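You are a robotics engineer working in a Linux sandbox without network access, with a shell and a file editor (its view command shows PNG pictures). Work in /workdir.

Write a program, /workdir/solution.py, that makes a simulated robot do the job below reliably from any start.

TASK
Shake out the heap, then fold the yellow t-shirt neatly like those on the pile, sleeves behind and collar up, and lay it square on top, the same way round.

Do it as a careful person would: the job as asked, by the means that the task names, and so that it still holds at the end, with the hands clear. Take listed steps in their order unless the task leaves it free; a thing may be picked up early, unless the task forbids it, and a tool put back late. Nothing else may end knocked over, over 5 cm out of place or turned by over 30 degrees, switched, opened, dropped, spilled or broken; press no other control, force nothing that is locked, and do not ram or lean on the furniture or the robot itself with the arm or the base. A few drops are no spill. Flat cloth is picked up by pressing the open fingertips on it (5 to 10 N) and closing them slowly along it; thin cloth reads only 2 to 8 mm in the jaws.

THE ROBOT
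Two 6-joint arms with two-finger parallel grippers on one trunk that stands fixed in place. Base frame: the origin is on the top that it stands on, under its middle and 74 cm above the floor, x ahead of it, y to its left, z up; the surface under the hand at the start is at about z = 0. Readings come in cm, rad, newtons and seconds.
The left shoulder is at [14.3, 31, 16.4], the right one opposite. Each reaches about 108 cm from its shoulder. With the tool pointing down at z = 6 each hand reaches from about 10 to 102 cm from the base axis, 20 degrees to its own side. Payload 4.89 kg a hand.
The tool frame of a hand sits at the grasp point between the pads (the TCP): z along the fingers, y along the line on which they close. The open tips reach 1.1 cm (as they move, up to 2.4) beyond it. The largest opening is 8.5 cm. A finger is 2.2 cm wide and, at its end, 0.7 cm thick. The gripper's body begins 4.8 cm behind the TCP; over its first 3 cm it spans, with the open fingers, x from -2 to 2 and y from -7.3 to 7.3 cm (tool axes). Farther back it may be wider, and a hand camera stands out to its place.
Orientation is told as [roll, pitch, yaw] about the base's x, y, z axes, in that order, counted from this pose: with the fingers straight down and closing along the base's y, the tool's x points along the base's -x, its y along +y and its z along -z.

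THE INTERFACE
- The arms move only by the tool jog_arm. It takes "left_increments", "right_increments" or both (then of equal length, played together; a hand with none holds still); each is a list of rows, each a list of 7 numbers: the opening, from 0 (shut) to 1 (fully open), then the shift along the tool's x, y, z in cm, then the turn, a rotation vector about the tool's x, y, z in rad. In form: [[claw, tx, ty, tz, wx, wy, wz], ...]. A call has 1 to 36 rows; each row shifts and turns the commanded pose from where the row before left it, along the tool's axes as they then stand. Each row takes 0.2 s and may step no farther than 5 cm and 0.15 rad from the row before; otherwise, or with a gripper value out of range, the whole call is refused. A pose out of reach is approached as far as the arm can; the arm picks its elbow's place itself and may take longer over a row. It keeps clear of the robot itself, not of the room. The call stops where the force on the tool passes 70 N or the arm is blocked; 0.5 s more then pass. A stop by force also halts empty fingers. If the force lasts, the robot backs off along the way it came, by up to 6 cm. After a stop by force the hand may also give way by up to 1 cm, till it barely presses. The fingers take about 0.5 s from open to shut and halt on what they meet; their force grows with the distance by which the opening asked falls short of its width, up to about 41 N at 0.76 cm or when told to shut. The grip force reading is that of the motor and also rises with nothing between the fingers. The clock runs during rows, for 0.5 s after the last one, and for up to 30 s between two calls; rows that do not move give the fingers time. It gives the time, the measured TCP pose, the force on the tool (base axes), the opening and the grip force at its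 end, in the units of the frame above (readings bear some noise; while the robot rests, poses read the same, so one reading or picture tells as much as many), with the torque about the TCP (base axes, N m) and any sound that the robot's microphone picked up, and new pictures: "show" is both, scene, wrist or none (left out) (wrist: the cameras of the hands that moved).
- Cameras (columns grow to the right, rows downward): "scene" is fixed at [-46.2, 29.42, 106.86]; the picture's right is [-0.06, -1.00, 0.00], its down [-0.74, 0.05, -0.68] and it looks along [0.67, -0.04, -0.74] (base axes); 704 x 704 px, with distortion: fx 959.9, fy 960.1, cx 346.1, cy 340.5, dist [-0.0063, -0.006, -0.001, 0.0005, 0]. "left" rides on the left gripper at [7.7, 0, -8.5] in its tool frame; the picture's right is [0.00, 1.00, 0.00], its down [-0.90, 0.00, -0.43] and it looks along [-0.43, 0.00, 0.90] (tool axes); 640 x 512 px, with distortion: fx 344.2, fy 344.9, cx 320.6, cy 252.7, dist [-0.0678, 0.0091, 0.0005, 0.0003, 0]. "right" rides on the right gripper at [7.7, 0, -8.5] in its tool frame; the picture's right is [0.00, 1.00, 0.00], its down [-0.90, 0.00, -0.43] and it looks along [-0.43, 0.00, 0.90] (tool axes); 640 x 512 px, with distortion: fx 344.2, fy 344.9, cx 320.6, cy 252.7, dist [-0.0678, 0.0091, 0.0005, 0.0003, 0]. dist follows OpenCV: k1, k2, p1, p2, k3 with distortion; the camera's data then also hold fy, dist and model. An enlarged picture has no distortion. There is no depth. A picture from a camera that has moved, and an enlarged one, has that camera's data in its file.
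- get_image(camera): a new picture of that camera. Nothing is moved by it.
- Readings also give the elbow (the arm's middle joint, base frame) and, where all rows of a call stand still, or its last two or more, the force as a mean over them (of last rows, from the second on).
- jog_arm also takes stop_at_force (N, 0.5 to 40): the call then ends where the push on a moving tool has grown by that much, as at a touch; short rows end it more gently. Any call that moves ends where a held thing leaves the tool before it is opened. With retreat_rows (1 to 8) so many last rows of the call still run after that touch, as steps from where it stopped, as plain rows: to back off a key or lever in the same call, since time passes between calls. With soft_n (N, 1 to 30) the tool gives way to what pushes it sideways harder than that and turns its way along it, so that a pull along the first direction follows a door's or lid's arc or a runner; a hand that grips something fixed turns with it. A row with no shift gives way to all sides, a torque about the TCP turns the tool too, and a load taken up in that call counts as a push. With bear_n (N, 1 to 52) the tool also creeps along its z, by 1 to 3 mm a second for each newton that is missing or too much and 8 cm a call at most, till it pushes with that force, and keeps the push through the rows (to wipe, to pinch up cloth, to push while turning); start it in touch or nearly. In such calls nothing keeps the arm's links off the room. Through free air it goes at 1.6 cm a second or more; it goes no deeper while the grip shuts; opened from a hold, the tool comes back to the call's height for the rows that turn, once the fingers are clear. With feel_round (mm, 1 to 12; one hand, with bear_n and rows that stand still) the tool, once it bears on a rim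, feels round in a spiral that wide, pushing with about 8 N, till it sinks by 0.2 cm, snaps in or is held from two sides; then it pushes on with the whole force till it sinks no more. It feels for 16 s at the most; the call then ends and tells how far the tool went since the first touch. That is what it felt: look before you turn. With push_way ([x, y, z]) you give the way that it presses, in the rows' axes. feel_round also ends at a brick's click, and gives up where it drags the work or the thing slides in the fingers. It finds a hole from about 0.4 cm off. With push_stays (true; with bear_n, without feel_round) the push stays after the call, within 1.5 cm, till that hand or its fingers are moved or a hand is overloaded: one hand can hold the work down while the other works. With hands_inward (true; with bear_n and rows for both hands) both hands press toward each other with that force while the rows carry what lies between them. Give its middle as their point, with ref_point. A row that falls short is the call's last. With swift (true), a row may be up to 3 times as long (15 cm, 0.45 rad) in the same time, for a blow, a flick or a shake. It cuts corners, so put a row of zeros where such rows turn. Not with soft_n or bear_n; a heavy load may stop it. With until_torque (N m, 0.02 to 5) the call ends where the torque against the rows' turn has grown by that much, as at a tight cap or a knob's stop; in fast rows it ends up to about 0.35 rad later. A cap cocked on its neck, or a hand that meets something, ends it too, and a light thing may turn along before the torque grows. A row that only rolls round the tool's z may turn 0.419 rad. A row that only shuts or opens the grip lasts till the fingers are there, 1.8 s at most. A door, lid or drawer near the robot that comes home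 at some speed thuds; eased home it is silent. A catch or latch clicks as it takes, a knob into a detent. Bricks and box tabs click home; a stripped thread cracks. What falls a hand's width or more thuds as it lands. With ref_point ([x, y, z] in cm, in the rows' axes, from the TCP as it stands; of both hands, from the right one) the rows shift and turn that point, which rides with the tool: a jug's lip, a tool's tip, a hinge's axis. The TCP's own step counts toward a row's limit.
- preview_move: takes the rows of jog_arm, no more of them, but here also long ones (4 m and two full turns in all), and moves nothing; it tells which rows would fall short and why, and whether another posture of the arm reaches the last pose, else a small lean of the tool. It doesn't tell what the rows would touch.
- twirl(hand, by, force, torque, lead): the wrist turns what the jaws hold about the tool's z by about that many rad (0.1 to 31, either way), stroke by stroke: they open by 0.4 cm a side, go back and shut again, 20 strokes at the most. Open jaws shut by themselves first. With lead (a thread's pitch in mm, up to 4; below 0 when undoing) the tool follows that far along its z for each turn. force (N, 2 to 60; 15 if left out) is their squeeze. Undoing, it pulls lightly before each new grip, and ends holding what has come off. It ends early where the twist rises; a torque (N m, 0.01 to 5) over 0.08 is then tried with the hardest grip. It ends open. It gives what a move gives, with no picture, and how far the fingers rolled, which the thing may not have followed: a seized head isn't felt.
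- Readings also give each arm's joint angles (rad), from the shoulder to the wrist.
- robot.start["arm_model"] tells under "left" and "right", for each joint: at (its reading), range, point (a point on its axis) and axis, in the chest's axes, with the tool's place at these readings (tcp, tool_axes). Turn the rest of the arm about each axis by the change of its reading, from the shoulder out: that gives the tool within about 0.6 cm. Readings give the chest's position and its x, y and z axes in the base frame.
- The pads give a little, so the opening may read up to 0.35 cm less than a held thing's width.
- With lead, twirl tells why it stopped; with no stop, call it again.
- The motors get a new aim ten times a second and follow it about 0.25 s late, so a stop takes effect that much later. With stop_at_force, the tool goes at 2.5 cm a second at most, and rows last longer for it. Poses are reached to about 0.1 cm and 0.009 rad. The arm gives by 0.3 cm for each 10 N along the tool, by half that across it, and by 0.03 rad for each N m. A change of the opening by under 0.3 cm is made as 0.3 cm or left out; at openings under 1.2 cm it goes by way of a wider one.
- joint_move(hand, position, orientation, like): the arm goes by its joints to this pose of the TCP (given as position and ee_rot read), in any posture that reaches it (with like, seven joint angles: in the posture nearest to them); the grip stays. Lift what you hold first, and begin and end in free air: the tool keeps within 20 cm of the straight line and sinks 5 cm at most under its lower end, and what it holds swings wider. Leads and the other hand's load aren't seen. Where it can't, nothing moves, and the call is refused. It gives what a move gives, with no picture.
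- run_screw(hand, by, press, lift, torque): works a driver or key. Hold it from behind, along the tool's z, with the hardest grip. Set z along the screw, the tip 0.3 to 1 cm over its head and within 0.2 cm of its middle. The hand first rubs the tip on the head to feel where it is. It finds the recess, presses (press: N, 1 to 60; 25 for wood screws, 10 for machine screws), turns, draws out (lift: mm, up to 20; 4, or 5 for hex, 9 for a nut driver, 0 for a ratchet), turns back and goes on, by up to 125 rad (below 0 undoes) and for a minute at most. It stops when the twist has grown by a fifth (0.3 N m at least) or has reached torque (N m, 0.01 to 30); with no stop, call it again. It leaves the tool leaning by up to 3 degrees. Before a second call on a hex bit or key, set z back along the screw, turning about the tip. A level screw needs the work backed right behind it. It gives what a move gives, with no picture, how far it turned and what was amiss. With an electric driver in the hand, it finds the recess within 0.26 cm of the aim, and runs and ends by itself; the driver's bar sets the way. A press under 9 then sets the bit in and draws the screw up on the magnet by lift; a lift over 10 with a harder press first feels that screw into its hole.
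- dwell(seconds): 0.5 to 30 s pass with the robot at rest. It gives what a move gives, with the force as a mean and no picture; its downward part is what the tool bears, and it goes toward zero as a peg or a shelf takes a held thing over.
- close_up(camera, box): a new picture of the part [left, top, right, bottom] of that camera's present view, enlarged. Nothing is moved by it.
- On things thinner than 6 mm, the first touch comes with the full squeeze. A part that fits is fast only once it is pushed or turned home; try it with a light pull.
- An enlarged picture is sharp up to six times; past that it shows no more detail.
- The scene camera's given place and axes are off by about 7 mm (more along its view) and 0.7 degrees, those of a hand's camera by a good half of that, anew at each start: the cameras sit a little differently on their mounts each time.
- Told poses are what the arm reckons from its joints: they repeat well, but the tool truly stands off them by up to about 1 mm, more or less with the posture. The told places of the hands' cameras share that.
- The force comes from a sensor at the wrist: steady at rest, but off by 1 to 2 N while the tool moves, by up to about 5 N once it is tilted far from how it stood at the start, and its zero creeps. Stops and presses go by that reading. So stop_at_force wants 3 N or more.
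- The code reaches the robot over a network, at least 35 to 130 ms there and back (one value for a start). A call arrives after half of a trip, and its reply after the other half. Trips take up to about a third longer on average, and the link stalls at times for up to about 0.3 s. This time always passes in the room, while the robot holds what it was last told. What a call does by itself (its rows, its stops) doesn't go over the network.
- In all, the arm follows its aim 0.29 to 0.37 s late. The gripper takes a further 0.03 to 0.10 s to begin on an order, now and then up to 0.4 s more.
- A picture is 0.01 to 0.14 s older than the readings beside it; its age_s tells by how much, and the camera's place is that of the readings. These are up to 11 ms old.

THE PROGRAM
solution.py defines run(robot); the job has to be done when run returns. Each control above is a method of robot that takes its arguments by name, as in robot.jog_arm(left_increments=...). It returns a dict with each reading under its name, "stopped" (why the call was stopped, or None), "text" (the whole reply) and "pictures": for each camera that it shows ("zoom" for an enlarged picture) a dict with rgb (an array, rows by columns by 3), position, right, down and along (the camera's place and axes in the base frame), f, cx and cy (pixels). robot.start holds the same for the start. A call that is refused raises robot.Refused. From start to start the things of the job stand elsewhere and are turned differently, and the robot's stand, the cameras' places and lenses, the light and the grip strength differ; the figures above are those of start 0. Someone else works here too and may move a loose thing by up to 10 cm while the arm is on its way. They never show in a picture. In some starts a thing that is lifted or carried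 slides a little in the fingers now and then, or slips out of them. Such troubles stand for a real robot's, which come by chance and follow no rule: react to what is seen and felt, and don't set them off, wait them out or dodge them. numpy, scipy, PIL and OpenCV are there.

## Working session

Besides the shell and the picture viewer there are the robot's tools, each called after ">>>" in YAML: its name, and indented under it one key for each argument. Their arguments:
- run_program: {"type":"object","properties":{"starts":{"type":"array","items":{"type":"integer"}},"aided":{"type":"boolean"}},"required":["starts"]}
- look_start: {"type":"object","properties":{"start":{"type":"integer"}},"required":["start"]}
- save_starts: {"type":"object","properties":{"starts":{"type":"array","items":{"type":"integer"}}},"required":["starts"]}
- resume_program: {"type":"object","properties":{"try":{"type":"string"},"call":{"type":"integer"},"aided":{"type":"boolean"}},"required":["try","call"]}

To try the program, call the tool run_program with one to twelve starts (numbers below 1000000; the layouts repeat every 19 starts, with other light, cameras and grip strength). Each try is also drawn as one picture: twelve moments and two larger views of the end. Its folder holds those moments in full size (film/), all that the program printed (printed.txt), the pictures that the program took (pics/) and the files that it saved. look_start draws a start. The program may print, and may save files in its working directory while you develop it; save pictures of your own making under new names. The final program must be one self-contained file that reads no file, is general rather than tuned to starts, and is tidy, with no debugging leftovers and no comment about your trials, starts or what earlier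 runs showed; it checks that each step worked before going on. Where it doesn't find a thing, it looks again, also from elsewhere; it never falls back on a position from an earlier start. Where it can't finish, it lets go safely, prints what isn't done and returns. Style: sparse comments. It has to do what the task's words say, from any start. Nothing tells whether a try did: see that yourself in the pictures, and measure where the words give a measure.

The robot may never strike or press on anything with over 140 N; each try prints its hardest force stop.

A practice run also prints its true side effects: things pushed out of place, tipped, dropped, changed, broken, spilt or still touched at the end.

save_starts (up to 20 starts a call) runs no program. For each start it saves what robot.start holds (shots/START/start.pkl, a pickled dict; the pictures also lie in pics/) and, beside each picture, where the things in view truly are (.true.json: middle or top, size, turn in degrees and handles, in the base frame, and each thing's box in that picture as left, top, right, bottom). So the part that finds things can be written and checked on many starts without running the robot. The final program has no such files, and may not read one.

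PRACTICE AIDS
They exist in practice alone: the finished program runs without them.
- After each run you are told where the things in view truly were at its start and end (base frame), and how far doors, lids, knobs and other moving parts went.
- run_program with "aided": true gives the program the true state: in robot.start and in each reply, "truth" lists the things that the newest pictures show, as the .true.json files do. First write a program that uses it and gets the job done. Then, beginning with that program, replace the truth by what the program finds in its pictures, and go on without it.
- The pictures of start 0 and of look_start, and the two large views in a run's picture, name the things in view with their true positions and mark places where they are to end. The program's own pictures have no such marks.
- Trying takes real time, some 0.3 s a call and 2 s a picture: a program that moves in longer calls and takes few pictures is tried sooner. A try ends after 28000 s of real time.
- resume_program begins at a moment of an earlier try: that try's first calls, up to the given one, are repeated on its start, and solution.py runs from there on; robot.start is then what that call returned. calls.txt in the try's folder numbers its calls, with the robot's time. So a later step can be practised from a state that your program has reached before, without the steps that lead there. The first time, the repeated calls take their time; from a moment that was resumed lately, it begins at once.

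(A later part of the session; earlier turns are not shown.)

View /workdir/view/a.png

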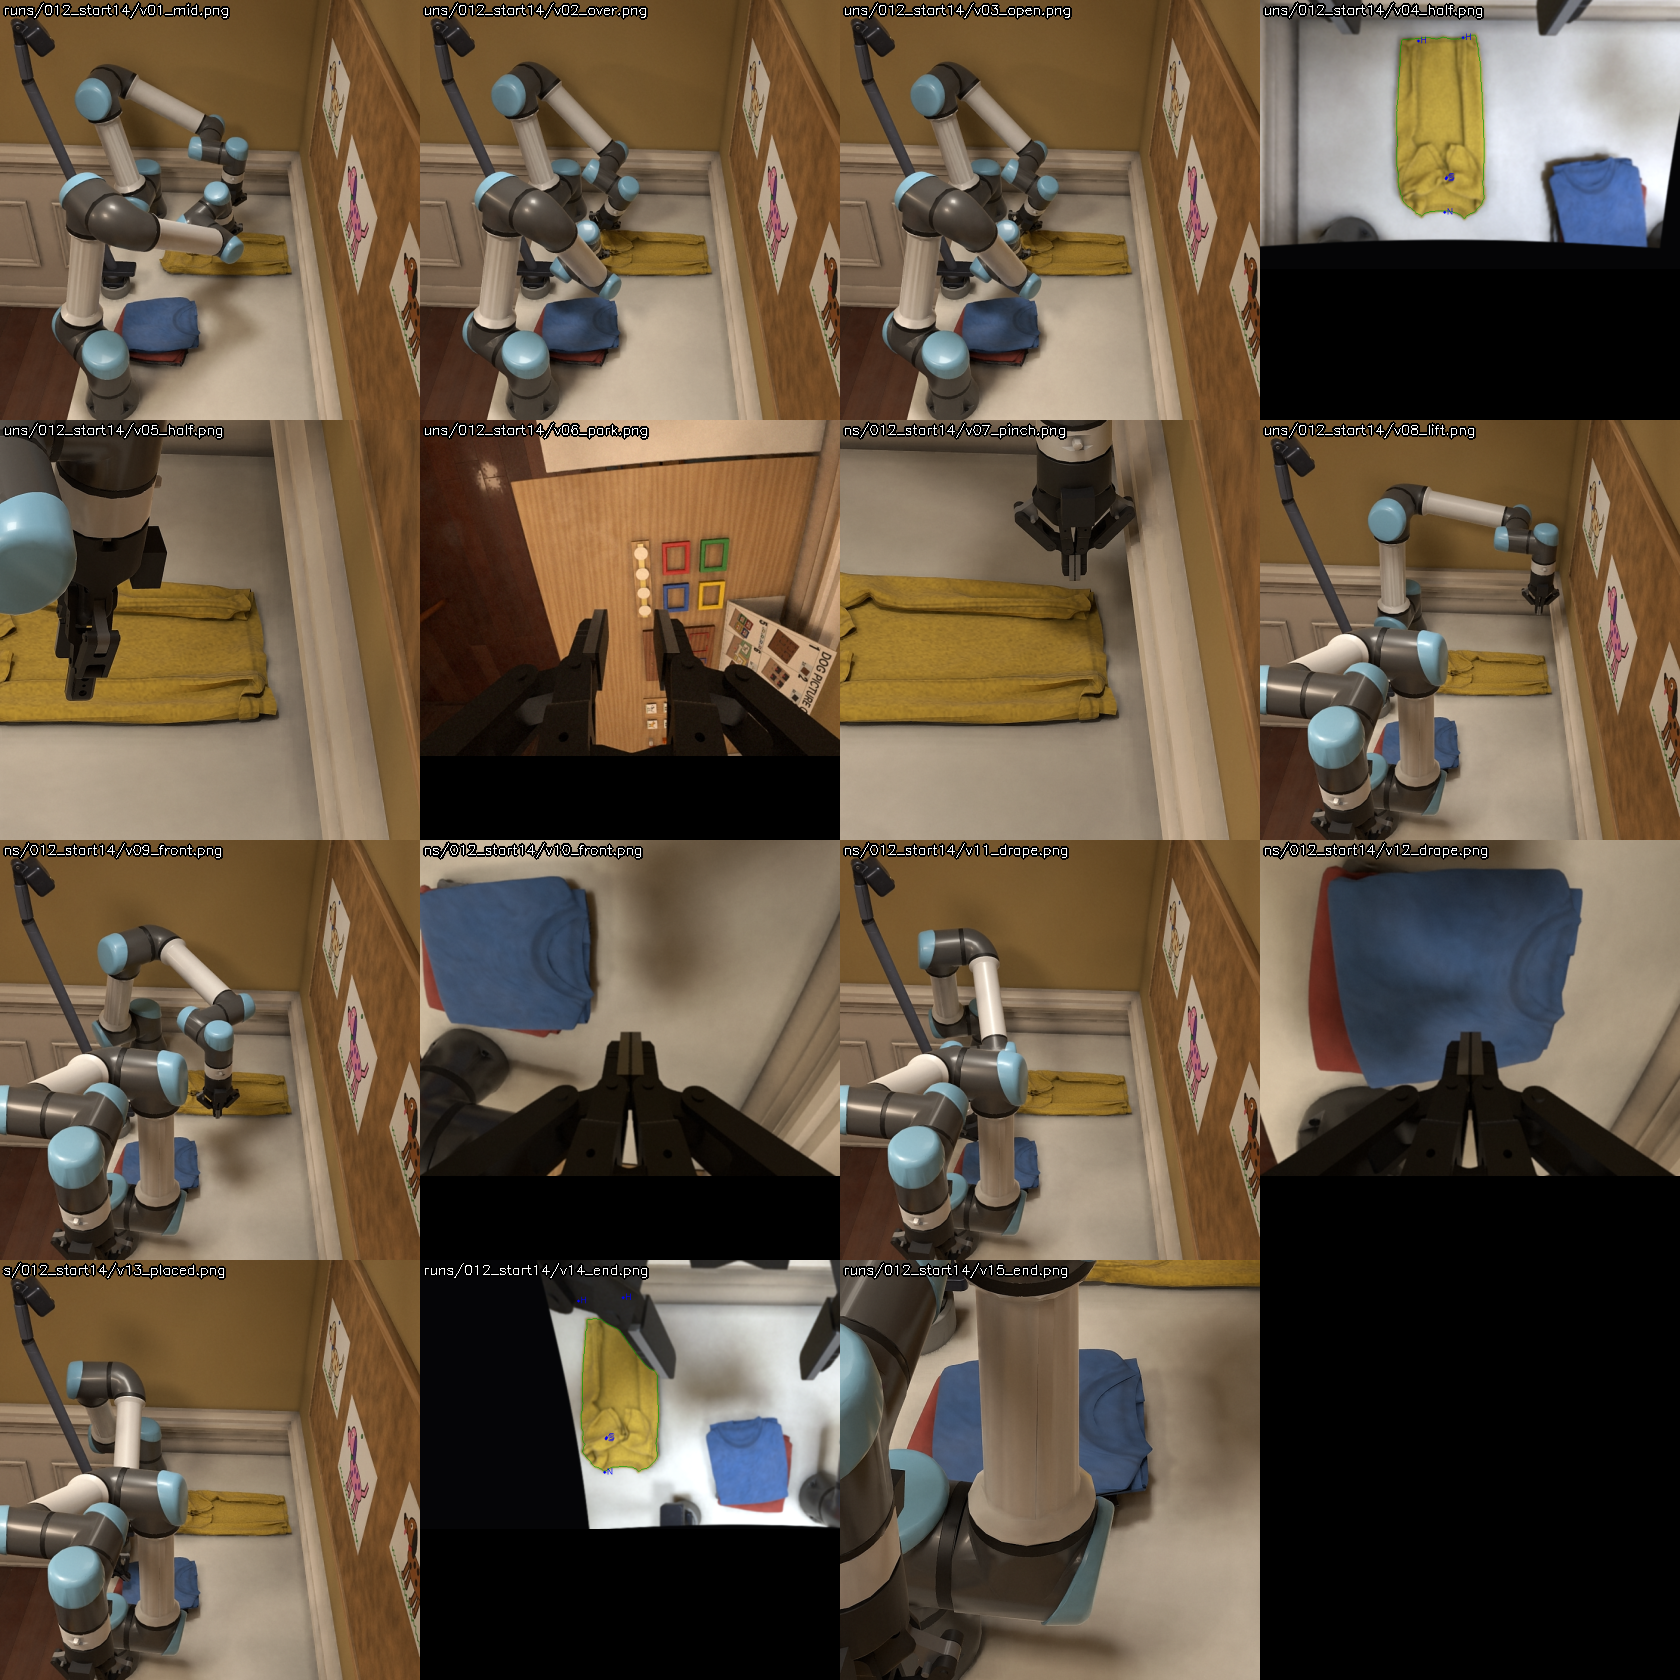

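```bash
cd /workdir; ls; ls src tools runs; cat src/a_motion.py
```

```text
__pycache__
pics
runs
shots
solution.py
src
start0
tools
view
runs:
002_start14
003_start14
004_start14
005_start10
005_start12
005_start14
006_start1
006_start10
006_start11
006_start13
006_start14
006_start17
006_start6
006_start8
007_start14
008_start14
009_start14
010_start14
011_start14
012_start14

src:
a_motion.py
b_see.py
base.py
dbg.py
e1.py
e10.py
e2.py
e3.py
e4.py
e5.py
e6.py
e7.py
e8.py
e9.py
ex.py
ex2.py

tools:
fake.py
geo.py
kin.py
mk.sh
mont.py
ov.py
"""Shakes out a heaped t-shirt, folds it and lays it on the pile. Lengths in cm, base frame."""
import cv2
import numpy as np
from scipy import ndimage
from scipy.optimize import least_squares
from scipy.spatial import cKDTree
from scipy.spatial.transform import Rotation

HANDS = ("left", "right")
OTHER = {"left": "right", "right": "left"}
UP = np.array([0.0, 0.0, 1.0])
DOWN = np.diag([-1.0, 1.0, -1.0])
FULL_OPENING = 8.5


class Trouble(Exception):
    pass


def vec(*values):
    return np.array(values, float)


def at(xy, z):
    return vec(xy[0], xy[1], z)


def unit(v):
    return v / np.maximum(np.linalg.norm(v, axis=-1, keepdims=True), 1e-9)


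def perp(v):
    return vec(-v[1], v[0])


def heading(v):
    return float(np.degrees(np.arctan2(v[1], v[0])))


def direction(degrees):
    return vec(np.cos(np.radians(degrees)), np.sin(np.radians(degrees)))


def wrap(degrees, period=360.0):
    return (degrees + period / 2) % period - period / 2


def spin(axis, angle):
    return cv2.Rodrigues(np.asarray(axis, float) * angle)[0]


def rotvec(R):
    return Rotation.from_matrix(R).as_rotvec()


def tool(yaw=0.0, lean=0.0, roll=0.0):
    """Tool axes: fingers down, leaning by `lean` degrees towards the heading `yaw`, closing across it."""
    return Rotation.from_euler("xyz", [roll, -lean, yaw], degrees=True).as_matrix() @ DOWN


def tipped(R, way, degrees):
    """The same tool with its fingers swung towards the level direction `way`."""
    return spin(np.cross(-UP, at(unit(way), 0)), np.radians(degrees)) @ R


def blend(a, b, t):
    return a[0] + (b[0] - a[0]) * t, spin(rotvec(b[1] @ a[1].T), t) @ a[1], b[2]


def tip_reach(opening):
    """How far the fingertips stand beyond the TCP."""
    return np.sqrt(5.7 ** 2 - (opening / 2 - 0.6) ** 2) - 3.3


# ---------------------------------------------------------------- arm model

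class Arm:
    """Kinematics and a capsule outline of one arm, for many joint settings at once."""
    JOINTS = [0, 1, 3, 4, 5, 6]
    # base, shoulder, upper arm, elbow, forearm, three wrist links, palm, camera, sensor box, fingers
    RADII = vec(7.2, 6.2, 5.4, 6.0, 4.2, 4.2, 4.2, 4.2, 2.2, 2.2, 2.0, 1.0)
    GUARD = vec(1.0, 1.0, 3.0, 0.8, 2.0, 1.5)

    def __init__(self, model, chest):
        self.zero = np.array(model["at"])[self.JOINTS]
        self.limits = np.array(model["range"])[self.JOINTS]
        self.points = np.array(model["point"])[self.JOINTS] + chest
        self.axes = np.array([unit(a) for a in np.array(model["axis"])[self.JOINTS]])
        self.skew = np.array([np.cross(np.eye(3), a) for a in self.axes])
        self.tcp = np.array(model["tcp"]) + chest
        self.tool = Rotation.from_matrix(np.array(model["tool_axes"]).T).as_matrix()

    def forward(self, q):
        angle = (q - self.zero)[..., None, None]
        turns = np.eye(3) + np.sin(angle) * self.skew + (1 - np.cos(angle)) * (self.skew @ self.skew)
        R, t, points, axes = np.eye(3), np.zeros((len(q), 3)), np.zeros((len(q), 6, 3)), np.zeros((len(q), 6, 3))
        for i in range(6):
            points[:, i], axes[:, i] = R @ self.points[i] + t, R @ self.axes[i]
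            R = R @ turns[:, i]
            t = points[:, i] - R @ self.points[i]
        return R @ self.tcp + t, R @ self.tool, points, axes

    def inverse(self, p, R, q):
        for _ in range(10):
            x, Q, points, axes = self.forward(q)
            miss = np.hstack([p - x, 10 * np.cross(Q, R, axis=1).sum(2)])
            if np.abs(miss).max() < 0.1:
                break
            J = np.dstack([np.cross(axes, x[:, None] - points), 20 * axes])
            step = (J @ np.linalg.solve(J.transpose(0, 2, 1) @ J + np.eye(6), miss[..., None]))[..., 0]
            q = np.clip(q + step / np.maximum(1, np.abs(step).max(1, keepdims=True) / 0.4), *self.limits.T)
        return q, np.linalg.norm(miss, axis=1)

    def links(self, q, claw):
        x, R, P, _ = self.forward(q)
        X, Y, Z = R.transpose(2, 0, 1)
        P, claw = P.transpose(1, 0, 2), np.reshape(claw, (-1, 1))
        inward = unit(P[1] - P[0])
        elbow, palm = P[2] + 13.1 * inward, (3.6 + 1.6 * claw) * Y
        return np.array([(P[0] - 16 * UP, P[0] + UP), (P[0], P[1] + 1.5 * inward), (P[1], elbow),
                         (elbow + 1.5 * inward, P[2]), (P[2], P[3]), (P[3] - 1.8 * inward, P[4]),
                         (P[4] - 1.8 * unit(P[5] - P[4]), P[5]), (P[5] - 1.8 * Z, x - 14 * Z),
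                         (x - 7 * Z - palm, x - 7 * Z + palm),
                         (x - 12 * Z + 3 * X, x - 10.5 * Z + 9.5 * X),
                         (x - 9.5 * Z - 4.5 * X, x - 13 * Z - 4.5 * X),
                         (x - 4.3 * claw * Y, x + 4.3 * claw * Y)]).transpose(2, 0, 1, 3)


MAST = np.array([[(0, 0, 0), (0, 0, 3)], [(-6, 0, 11), (6, 0, 11)], [(-2, 0, 10), (-16, 0, 70)]], float)
MAST_RADII = vec(5.5, 3.0, 2.5)


def gap(A, ra, B, rb):
    """Least distance between two sets of capsules, for each leading index."""
    def dot(u, v):
        return np.einsum("...k,...k", u, v)
    a, b = (A[..., 1, :] - A[..., 0, :])[..., :, None, :], (B[..., 1, :] - B[..., 0, :])[..., None, :, :]
    r = A[..., :, None, 0, :] - B[..., None, :, 0, :]
    aa, bb, ab, ar, br = dot(a, a) + 1e-6, dot(b, b) + 1e-6, dot(a, b), dot(a, r), dot(b, r)
    s = np.clip((ab * br - ar * bb) / (aa * bb - ab * ab), 0, 1)
    t = np.clip((ab * s + br) / bb, 0, 1)
    s = np.clip((ab * t - ar) / aa, 0, 1)
    return (np.linalg.norm(r + s[..., None] * a - t[..., None] * b, axis=-1) - ra[:, None] - rb).min((-1, -2))


# ---------------------------------------------------------------- moving

READY = {"left": (vec(40, 26, 32), tool(-20, -5), None), "right": (vec(40, -18, 32), tool(20, -5), None)}


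class Hands:
    def __init__(self, robot):
        self.robot = robot
        self.now = robot.start
        if "arm_model" not in self.now:  #dbg
            self.now = dict(self.now, arm_model=pickle.load(open("/workdir/shots/14/start.pkl", "rb"))["arm_model"])  #dbg
        chest = vec(*self.now["chest position"])
        self.arms = {h: Arm(self.now["arm_model"][h], chest) for h in HANDS}
        self.claw = {h: float(np.clip(self.width(h) / FULL_OPENING, 0, 1)) for h in HANDS}
        self.walls = None

    def width(self, hand):
        return self.now[hand + "_width"]

    def force(self, hand):
        return vec(*self.now[hand + "_force"])

    def position(self, hand):
        return vec(*self.now[hand + "_position"])

    def axes(self, hand):
        return Rotation.from_euler("xyz", self.now[hand + "_ee_rot"]).as_matrix() @ DOWN

    def pose(self, hand):
        return self.position(hand), self.axes(hand), self.claw[hand]

    def joints(self, hand):
        return vec(*self.now[hand + "_joint angles"])[Arm.JOINTS]

    def room(self, links):
        """Clearance of one arm from the walls, the table, the mast and itself."""
        r = Arm.RADII
        rails = np.array([[(self.walls[0] + 1, -90, 14), (self.walls[0] + 1, 90, 14)],
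                          [(-50, self.walls[1] + 2.5, 14), (90, self.walls[1] + 2.5, 14)]])
        return np.min([(self.walls + (-1, 1.5) - links[:, 2:, :, :2] - r[2:, None, None]).min((1, 2, 3)),
                       gap(links[:, 2:], r[2:], np.vstack([rails, MAST]), np.r_[4, 4, MAST_RADII]),
                       (links[:, 3:11, :, 2] - r[3:11, None]).min((1, 2)) + 1.5,
                       gap(links[:, 6:], r[6:] + Arm.GUARD, links[:, :3], r[:3]),
                       gap(links[:, 8:], r[8:], links[:, 4:5], r[4:5])], 0)

    def follow(self, hand, paths, lead=0):
        """The arm's links along equally long paths, and each path's own clearance (far below zero when out of reach)."""
        arm = self.arms[hand]
        P, R, claw = (np.array([[pose[k] for pose in path] for path in paths]) for k in range(3))
        q = np.tile(self.joints(hand), (len(paths), 1))
        p0, R0, _ = self.pose(hand)
        turn = Rotation.from_matrix(R[:, 0] @ R0.T).as_rotvec()
        for k in np.arange(1, lead) / lead:
            q, _ = arm.inverse(p0 + k * (P[:, 0] - p0), Rotation.from_rotvec(k * turn).as_matrix() @ R0, q)
        settings, misses = [], []
        for i in range(P.shape[1]):
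            q, miss = arm.inverse(P[:, i], R[:, i], q)
            settings.append(q)
            misses.append(miss)
        q, miss = np.stack(settings, 1).reshape(-1, 6), np.stack(misses, 1).ravel()
        links = arm.links(q, claw.ravel())
        slack = np.c_[q - arm.limits[:, 0], arm.limits[:, 1] - q, q[:, 2] - 0.15, np.abs(np.sin(q[:, 4])) - 0.15].min(1)
        room = np.where(miss > 0.5, -20 - miss, np.minimum(self.room(links), 2 + 20 * slack))
        return links.reshape(*claw.shape, *links.shape[1:]), room.reshape(claw.shape).min(1)

    @staticmethod
    def apart(one, other):
        return gap(one, Arm.RADII, other, Arm.RADII).min(-1) - 3

    def clearance(self, paths):
        followed = {h: self.follow(h, [paths.get(h) or [self.pose(h)]]) for h in HANDS}
        return min(*(followed[h][1][0] for h in paths), self.apart(followed["left"][0], followed["right"][0])[0])

    def choose(self, options, enough=2.0):
        """Of each hand's (cost, way) options, those that are cheap and leave room; also how much room."""
        ranked = []
        for h, choices in options.items():
            cost = np.array([choice[0] for choice in choices])
            links, room = self.follow(h, [choice[1] for choice in choices], lead=5)
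            if len(options) == 1:
                room = np.minimum(room, self.apart(links, self.follow(OTHER[h], [[self.pose(OTHER[h])]])[0]))
            order = np.argsort(cost - 2 * np.minimum(room, enough))[:60]
            ranked.append((order, cost[order], links[order], room[order]))
        picks = np.indices([len(entry[0]) for entry in ranked]).reshape(len(ranked), -1)
        cost = sum(entry[1][pick] for entry, pick in zip(ranked, picks))
        room = np.min([entry[3][pick] for entry, pick in zip(ranked, picks)], 0)
        unchecked = np.full(len(room), len(ranked) > 1)
        while True:
            order = np.argsort(cost - 2 * np.minimum(room, enough))
            if not unchecked[order[0]]:
                break
            batch = order[unchecked[order]][:30]
            room[batch] = np.minimum(room[batch], self.apart(*(entry[2][pick[batch]] for entry, pick in zip(ranked, picks))))
            unchecked[batch] = False
        best = order[0]
        print("    choose: room %.1f cost %.1f" % (room[best], cost[best]))  #dbg
        return {h: options[h][entry[0][pick[best]]][1] for h, entry, pick in zip(options, ranked, picks)}, room[best]

    def trace(self, ways, step=4.8, turn=0.145, start=None):
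        """Rows of poses through way points (position, axes, claw); what is left out stays as it was."""
        last = {h: self.pose(h) for h in ways} | (start or {})
        paths = {h: [] for h in ways}
        for i in range(max(map(len, ways.values()))):
            goal, rows = {}, 1
            for h, way in ways.items():
                given = (*way[i], None, None) if i < len(way) else (None,) * 3
                goal[h] = tuple(last[h][k] if given[k] is None else given[k] for k in range(3))
                rows = max(rows, np.linalg.norm(goal[h][0] - last[h][0]) / (step[i] if np.ndim(step) else step),
                           np.linalg.norm(rotvec(goal[h][1] @ last[h][1].T)) / turn)
            rows = int(np.ceil(rows))
            for h in ways:
                paths[h] += [blend(last[h], goal[h], k / rows) for k in range(1, rows + 1)]
            last = goal
        return paths

    def play(self, paths, **options):
        rows = max(map(len, paths.values()))
        calls = int(np.ceil(rows / 35))
        for part in np.array_split(np.arange(rows), calls):
            increments = {}
            for h, path in paths.items():
                p, R, _ = self.pose(h)
                increments[h + "_increments"] = table = []
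                for i in part:
                    target, axes, claw = path[min(i, len(path) - 1)]
                    shift, turn = R.T @ (target - p), rotvec(R.T @ axes)
                    most = 3 if options.get("swift") else 1
                    shift *= min(1, 4.99 * most / max(np.linalg.norm(shift), 1e-9))
                    turn *= min(1, 0.1495 * most / max(np.linalg.norm(turn), 1e-9))
                    table.append([float(v) for v in (claw, *shift, *turn)])
                    p, R = p + R @ shift, R @ spin(turn, 1)
                    self.claw[h] = claw
            self.now = self.robot.jog_arm(**increments, **options)
            if self.now["stopped"]:
                print("stopped:", self.now["stopped"])  #dbg
                return False
        off = max(np.linalg.norm(self.position(h) - path[-1][0]) for h, path in paths.items())
        if off > 1.5 and "bear_n" not in options: print("fell short", round(off, 1), self.now.get("text", "")[:300])  #dbg
        return off < 1.5 or "bear_n" in options

    def go(self, ways, step=4.8, **options):
        paths = self.trace(ways, step)
        room = self.clearance(paths)
        if room < 1.0: print("  tight", round(room, 1), why(self, paths))  #dbg
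        if room < -3:
            raise Trouble("no clear way for the arms")
        return self.play(paths, **options)

    def travel(self, goals):
        """Quickly through free air to one pose for each hand: straight, one after the other, or by a detour."""
        routes = [{h: [goal] for h, goal in goals.items()}]
        if len(goals) > 1:
            routes += [{first: [goals[first]], OTHER[first]: [(None,), goals[OTHER[first]]]} for first in HANDS]
        routes += [{h: [READY[h] if h in via else (None,), goals.get(h, (None,))] for h in {*goals, *via}} for via in (HANDS, HANDS[:1], HANDS[1:])]
        routes += [{first: [READY[first], (None,), goals.get(first, (None,))], OTHER[first]: [(None,), READY[OTHER[first]], goals.get(OTHER[first], (None,))]} for first in HANDS]
        enough = min(2.0, self.clearance({h: [self.pose(h)] for h in goals}) - 0.3)
        best = None
        for route in routes:
            room = self.clearance(self.trace(route, 8, 0.3))
            if not best or room > best[0] + 0.3:
                best = room, route
            if room >= enough:
                break
        if best[0] < 1: print("  tight travel", round(best[0], 1), why(self, self.trace(best[1], 8, 0.3)))  #dbg
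        if best[0] < -2:
            raise Trouble("no clear way for the arms")
        for i in range(max(map(len, best[1].values()))):
            leg = {h: way[i:i + 1] for h, way in best[1].items() if i < len(way) and way[i][0] is not None}
            if not self.play(self.trace(leg, 9, 0.3), swift=True):
                return False
        return True

    def picture(self, camera, box=None):
        if box is None:
            reply = self.robot.get_image(camera=camera)
        else:
            reply = self.robot.close_up(camera=camera, box=[int(v) for v in box])
        self.truth = reply.get("truth")  #dbg
        return reply["pictures"][camera if box is None else "zoom"]
```

```bash
cd /workdir; cat src/b_see.py src/dbg.py src/ex2.py; cat tools/mk.sh
```

```text
# ---------------------------------------------------------------- seeing

def project(picture, points):
    d = np.asarray(points, float) - picture["position"]
    depth = np.maximum(d @ picture["along"], 1e-3)
    x, y = np.clip(d @ picture["right"] / depth, -2, 2), np.clip(d @ picture["down"] / depth, -2, 2)
    if picture.get("dist") is not None:
        k1, k2, p1, p2, k3 = picture["dist"]
        r = x * x + y * y
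        gain = 1 + r * (k1 + r * (k2 + r * k3))
        x, y = x * gain + 2 * p1 * x * y + p2 * (r + 2 * x * x), y * gain + p1 * (r + 2 * y * y) + 2 * p2 * x * y
    return np.stack([picture["cx"] + picture["f"] * x, picture["cy"] + picture.get("fy", picture["f"]) * y], -1)


def disk(radius):
    return cv2.getStructuringElement(cv2.MORPH_ELLIPSE, (2 * int(radius) + 1,) * 2)


def tidy(mask, operation, radius):
    return cv2.morphologyEx(mask.astype(np.uint8), operation, disk(radius)) > 0


def largest(mask):
    count, labels, stats, _ = cv2.connectedComponentsWithStats(mask.astype(np.uint8))
    return labels == 1 + np.argmax(stats[1:, cv2.CC_STAT_AREA]) if count > 1 else mask


class Plan:
    """A picture redrawn as a map of the level plane at height z; x runs up the map and y to its left."""
    SCALE = 6
    CORNER = vec(72, 85)
    SIZE = (80, 145)

    def __init__(self, picture, z, walls=None):
        self.picture, self.z, self.eye = picture, z, np.asarray(picture["position"])
        rows, columns = np.indices((self.SIZE[0] * self.SCALE, self.SIZE[1] * self.SCALE))
        self.xy = self.place(np.stack([columns, rows], -1))
        uv = project(picture, np.dstack([self.xy, np.full(rows.shape, z)])).astype(np.float32)
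        height, width = picture["rgb"].shape[:2]
        self.rgb = cv2.remap(np.ascontiguousarray(picture["rgb"]), uv[..., 0], uv[..., 1], cv2.INTER_LINEAR).astype(np.float32)
        self.seen = (uv[..., 0] > 1) & (uv[..., 0] < width - 2) & (uv[..., 1] > 1) & (uv[..., 1] < height - 2)
        self.table = self.seen & (self.xy[..., 0] > -4)
        if walls is not None:
            self.table &= (self.xy < walls + 2).all(-1)
        smooth = cv2.GaussianBlur(self.rgb, (0, 0), 0.8) + 4
        plain = self.table & (smooth.min(-1) > 0.55 * smooth.max(-1)) & (smooth[..., 1] > 70)
        self.colour = smooth / (np.median(smooth[plain], 0) if plain.sum() > 500 else vec(170, 155, 135))

    def place(self, pixels):
        return self.CORNER - np.asarray(pixels, float)[..., ::-1] / self.SCALE

    def pixel(self, xy):
        return ((self.CORNER - np.asarray(xy)) * self.SCALE)[..., ::-1]

    def sample(self, image, xy):
        return ndimage.map_coordinates(image.astype(np.float32), np.moveaxis(self.pixel(xy)[..., ::-1], -1, 0), order=1)

    def area(self, mask):
        return mask.sum() / self.SCALE ** 2

    def outline(self, mask):
        contours, _ = cv2.findContours(mask.astype(np.uint8), cv2.RETR_EXTERNAL, cv2.CHAIN_APPROX_NONE)
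        return self.place(max(contours, key=len)[:, 0])

    def yellow(self):
        red, green, blue = np.moveaxis(self.colour, -1, 0)
        return tidy(self.table & (blue < 0.55 * green) & (red < 1.6 * green) & (green > 0.14), cv2.MORPH_OPEN, 1)

    def cloth(self):
        yellow = self.yellow()
        near = largest(tidy(yellow, cv2.MORPH_CLOSE, self.SCALE))
        dark = (self.colour[..., 1] < 0.5) & tidy(yellow & near, cv2.MORPH_CLOSE, 3 * self.SCALE)
        return ndimage.binary_fill_holes(largest(tidy(yellow & near | dark, cv2.MORPH_CLOSE, 1)))


import pickle, time
T0 = time.time()
COUNT = [0]
def note(H, tag):
    L = H.now
    print(f"[{time.time()-T0:.0f}|{L['time_s']:.0f}] {tag}", *[f"{h[0]}{np.round(L[h+'_position'],1).tolist()} F{L[h+'_force']} w{L[h+'_width']}" for h in HANDS])
def tell(H):
    for t in H.truth or []:
        if t["name"].startswith("yellow"):
            print("    truth H", t["own_corners"][:2], "S", t["own_corners"][2:], "N", t["neck"], "open", t["lies_open"], "top", t["top_z"])
            return t
def keep(H, plan, tag, mask=None, marks=(), lines=()):
    COUNT[0] += 1
    name = f"v{COUNT[0]:02d}_{tag}"
    pickle.dump(dict(plan.picture, truth=H.truth), open(name + ".pkl", "wb"))
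    im = np.clip(plan.colour * 190, 0, 255).astype(np.uint8)[..., ::-1].copy()
    if mask is not None:
        cv2.drawContours(im, cv2.findContours(mask.astype(np.uint8), cv2.RETR_LIST, cv2.CHAIN_APPROX_NONE)[0], -1, (0, 160, 0), 1)
    for l in lines:
        cv2.polylines(im, [plan.pixel(l).round().astype(np.int32)], True, (255, 0, 255), 1)
    for m in marks:
        cv2.circle(im, tuple(plan.pixel(np.asarray(m)[:2]).round().astype(int).tolist()), 4, (0, 0, 255), 2)
    for t in H.truth or []:
        if t["name"].startswith("yellow"):
            for s, p in zip("HHSSN", t["own_corners"] + [t["neck"]]):
                u = plan.pixel(np.array(p[:2])).round().astype(int)
                cv2.circle(im, tuple(u.tolist()), 2, (255, 0, 0), -1); cv2.putText(im, s, tuple((u + 3).tolist()), 0, 0.45, (255, 0, 0), 1)
    cv2.imwrite(name + ".png", im[20:430, 120:760])
def why(H, paths):
    N = "base sh up el fore w1 w2 w3 palm cam box tips".split(); r = Arm.RADII; best = (99,)
    rails = np.array([[(H.walls[0] + 1, -90, 14), (H.walls[0] + 1, 90, 14)], [(-50, H.walls[1] + 2.5, 14), (90, H.walls[1] + 2.5, 14)]])
    F = {h: H.follow(h, [paths.get(h) or [H.pose(h)]]) for h in HANDS}
    def see(g, *tag):
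        nonlocal best
        i = int(np.argmin(g))
        if g[i] < best[0]: best = (round(float(g[i]), 1), *tag, i)
    for h in paths:
        L = F[h][0][0]
        for k in range(2, 12):
            see((H.walls + (-1, 1.5) - L[:, k, :, :2] - r[k]).min((1, 2)), h, "wall", N[k]); see(gap(L[:, k:k+1], r[k:k+1], rails, vec(4, 4)), h, "rail", N[k]); see(gap(L[:, k:k+1], r[k:k+1], MAST, MAST_RADII), h, "mast", N[k])
            if 3 <= k < 11: see((L[:, k, :, 2] - r[k]).min(1) + 1.5, h, "table", N[k])
            if k >= 6: see(gap(L[:, k:k+1], r[k:k+1] + Arm.GUARD[k - 6], L[:, :3], r[:3]), h, "own", N[k])
            if k >= 8: see(gap(L[:, k:k+1], r[k:k+1], L[:, 4:5], r[4:5]), h, "ownfore", N[k])
        see(F[h][1] + 0.05, h, "joint/reach")
    for a in range(12):
        for b in range(12):
            see(gap(F["left"][0][0][:, a:a+1], r[a:a+1], F["right"][0][0][:, b:b+1], r[b:b+1]) - 3, "arms", N[a] + "-" + N[b])
    return best


def pinch(H, grips, opening=4.2, force=7, rows=6, approach=True):
    """grips: hand -> (centre, axes, height of the cloth, level shift while closing)"""
    c = opening / FULL_OPENING
    reach = tip_reach(opening)
    H.go({h: [(at(g[0], g[2] + 0.2) - g[1][:, 2] * reach + UP * (1.1 * abs(g[1][2, 0]) + opening / 2 * abs(g[1][2, 1])), g[1], c)] for h, g in grips.items()}, step=3.5)
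    t = H.now["time_s"]
    seq = [1] * 4 + list(np.linspace(1, 0, rows + 1)[1:]) + [0, 0]
    lead = [0] * 3 + list(np.linspace(0, 1, rows + 1)[1:]) + [1, 1, 1]
    H.play({h: [(H.position(h) + H.axes(h)[:, 0] * 0.06 * (i % 2) + (at(g[3], 0) * u if len(g) > 3 else 0), H.axes(h), c * k) for i, (k, u) in enumerate(zip(seq, lead))] for h, g in grips.items()}, bear_n=force)
    note(H, "pinched in %.1f" % (H.now["time_s"] - t))

def shake(H, hands, d, n=2):
    H.play({h: [(H.position(h) + d * k, H.axes(h), 0) for k in [1, 0] * n + [0]] for h in hands}, swift=True)

def view(H, h, tag):
    P = Plan(H.picture(h), 0.6, H.walls); m = P.cloth()
    keep(H, P, tag, m); t = tell(H); print("    area", round(P.area(m)))
    return P, m, t

def snap(H, cam, tag, box=None):
    COUNT[0] += 1
    p = H.picture(cam, box); name = f"v{COUNT[0]:02d}_{tag}"
    cv2.imwrite(name + ".png", p["rgb"][..., ::-1]); pickle.dump(p, open(name + ".pkl", "wb"))

PARK = {"left": (vec(32, 32, 58), tool(-20, 5), 1.0), "right": (vec(38, -22, 38), tool(10, -5), 0.5)}
LOOK = (vec(42, 17, 50), tool(0, -14), 1.0)
def look(H, tag, opening=0.35):
    if min(H.claw.values()) < 0.1: H.play({h: [(*H.pose(h)[:2], max(opening, H.claw[h]))] for h in HANDS})
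    H.go({h: [(H.position(h) - 4 * H.axes(h)[:, 2] + 2 * UP,), (H.position(h) - 6 * H.axes(h)[:, 2] + 6 * UP,)] for h in HANDS})
    H.travel({"left": LOOK, "right": PARK["right"]})
    return view(H, "left", tag)

def tips(p, R, claw=0.0):
    """pose with the shut fingertips at p"""
    return p - 2.4 * R[:, 2], R, claw

def grips_along(closing, slack=(0, -20, 20)):
    """(cost, axes) of tools that close along a level direction"""
    out = []
    for dy in slack:
        for flip in (0, 180):
            yaw = wrap(heading(closing) - 90 + dy + flip)
            for lean in (0, -15, 15, -30, 30, -42, 42):
                out.append((abs(dy) / 30 + abs(lean) / 25 + abs(yaw) / 300, tool(yaw, lean)))
    return out
#!/bin/bash
cd /workdir; cat "$@" > solution.py; python3 -m py_compile solution.py
```

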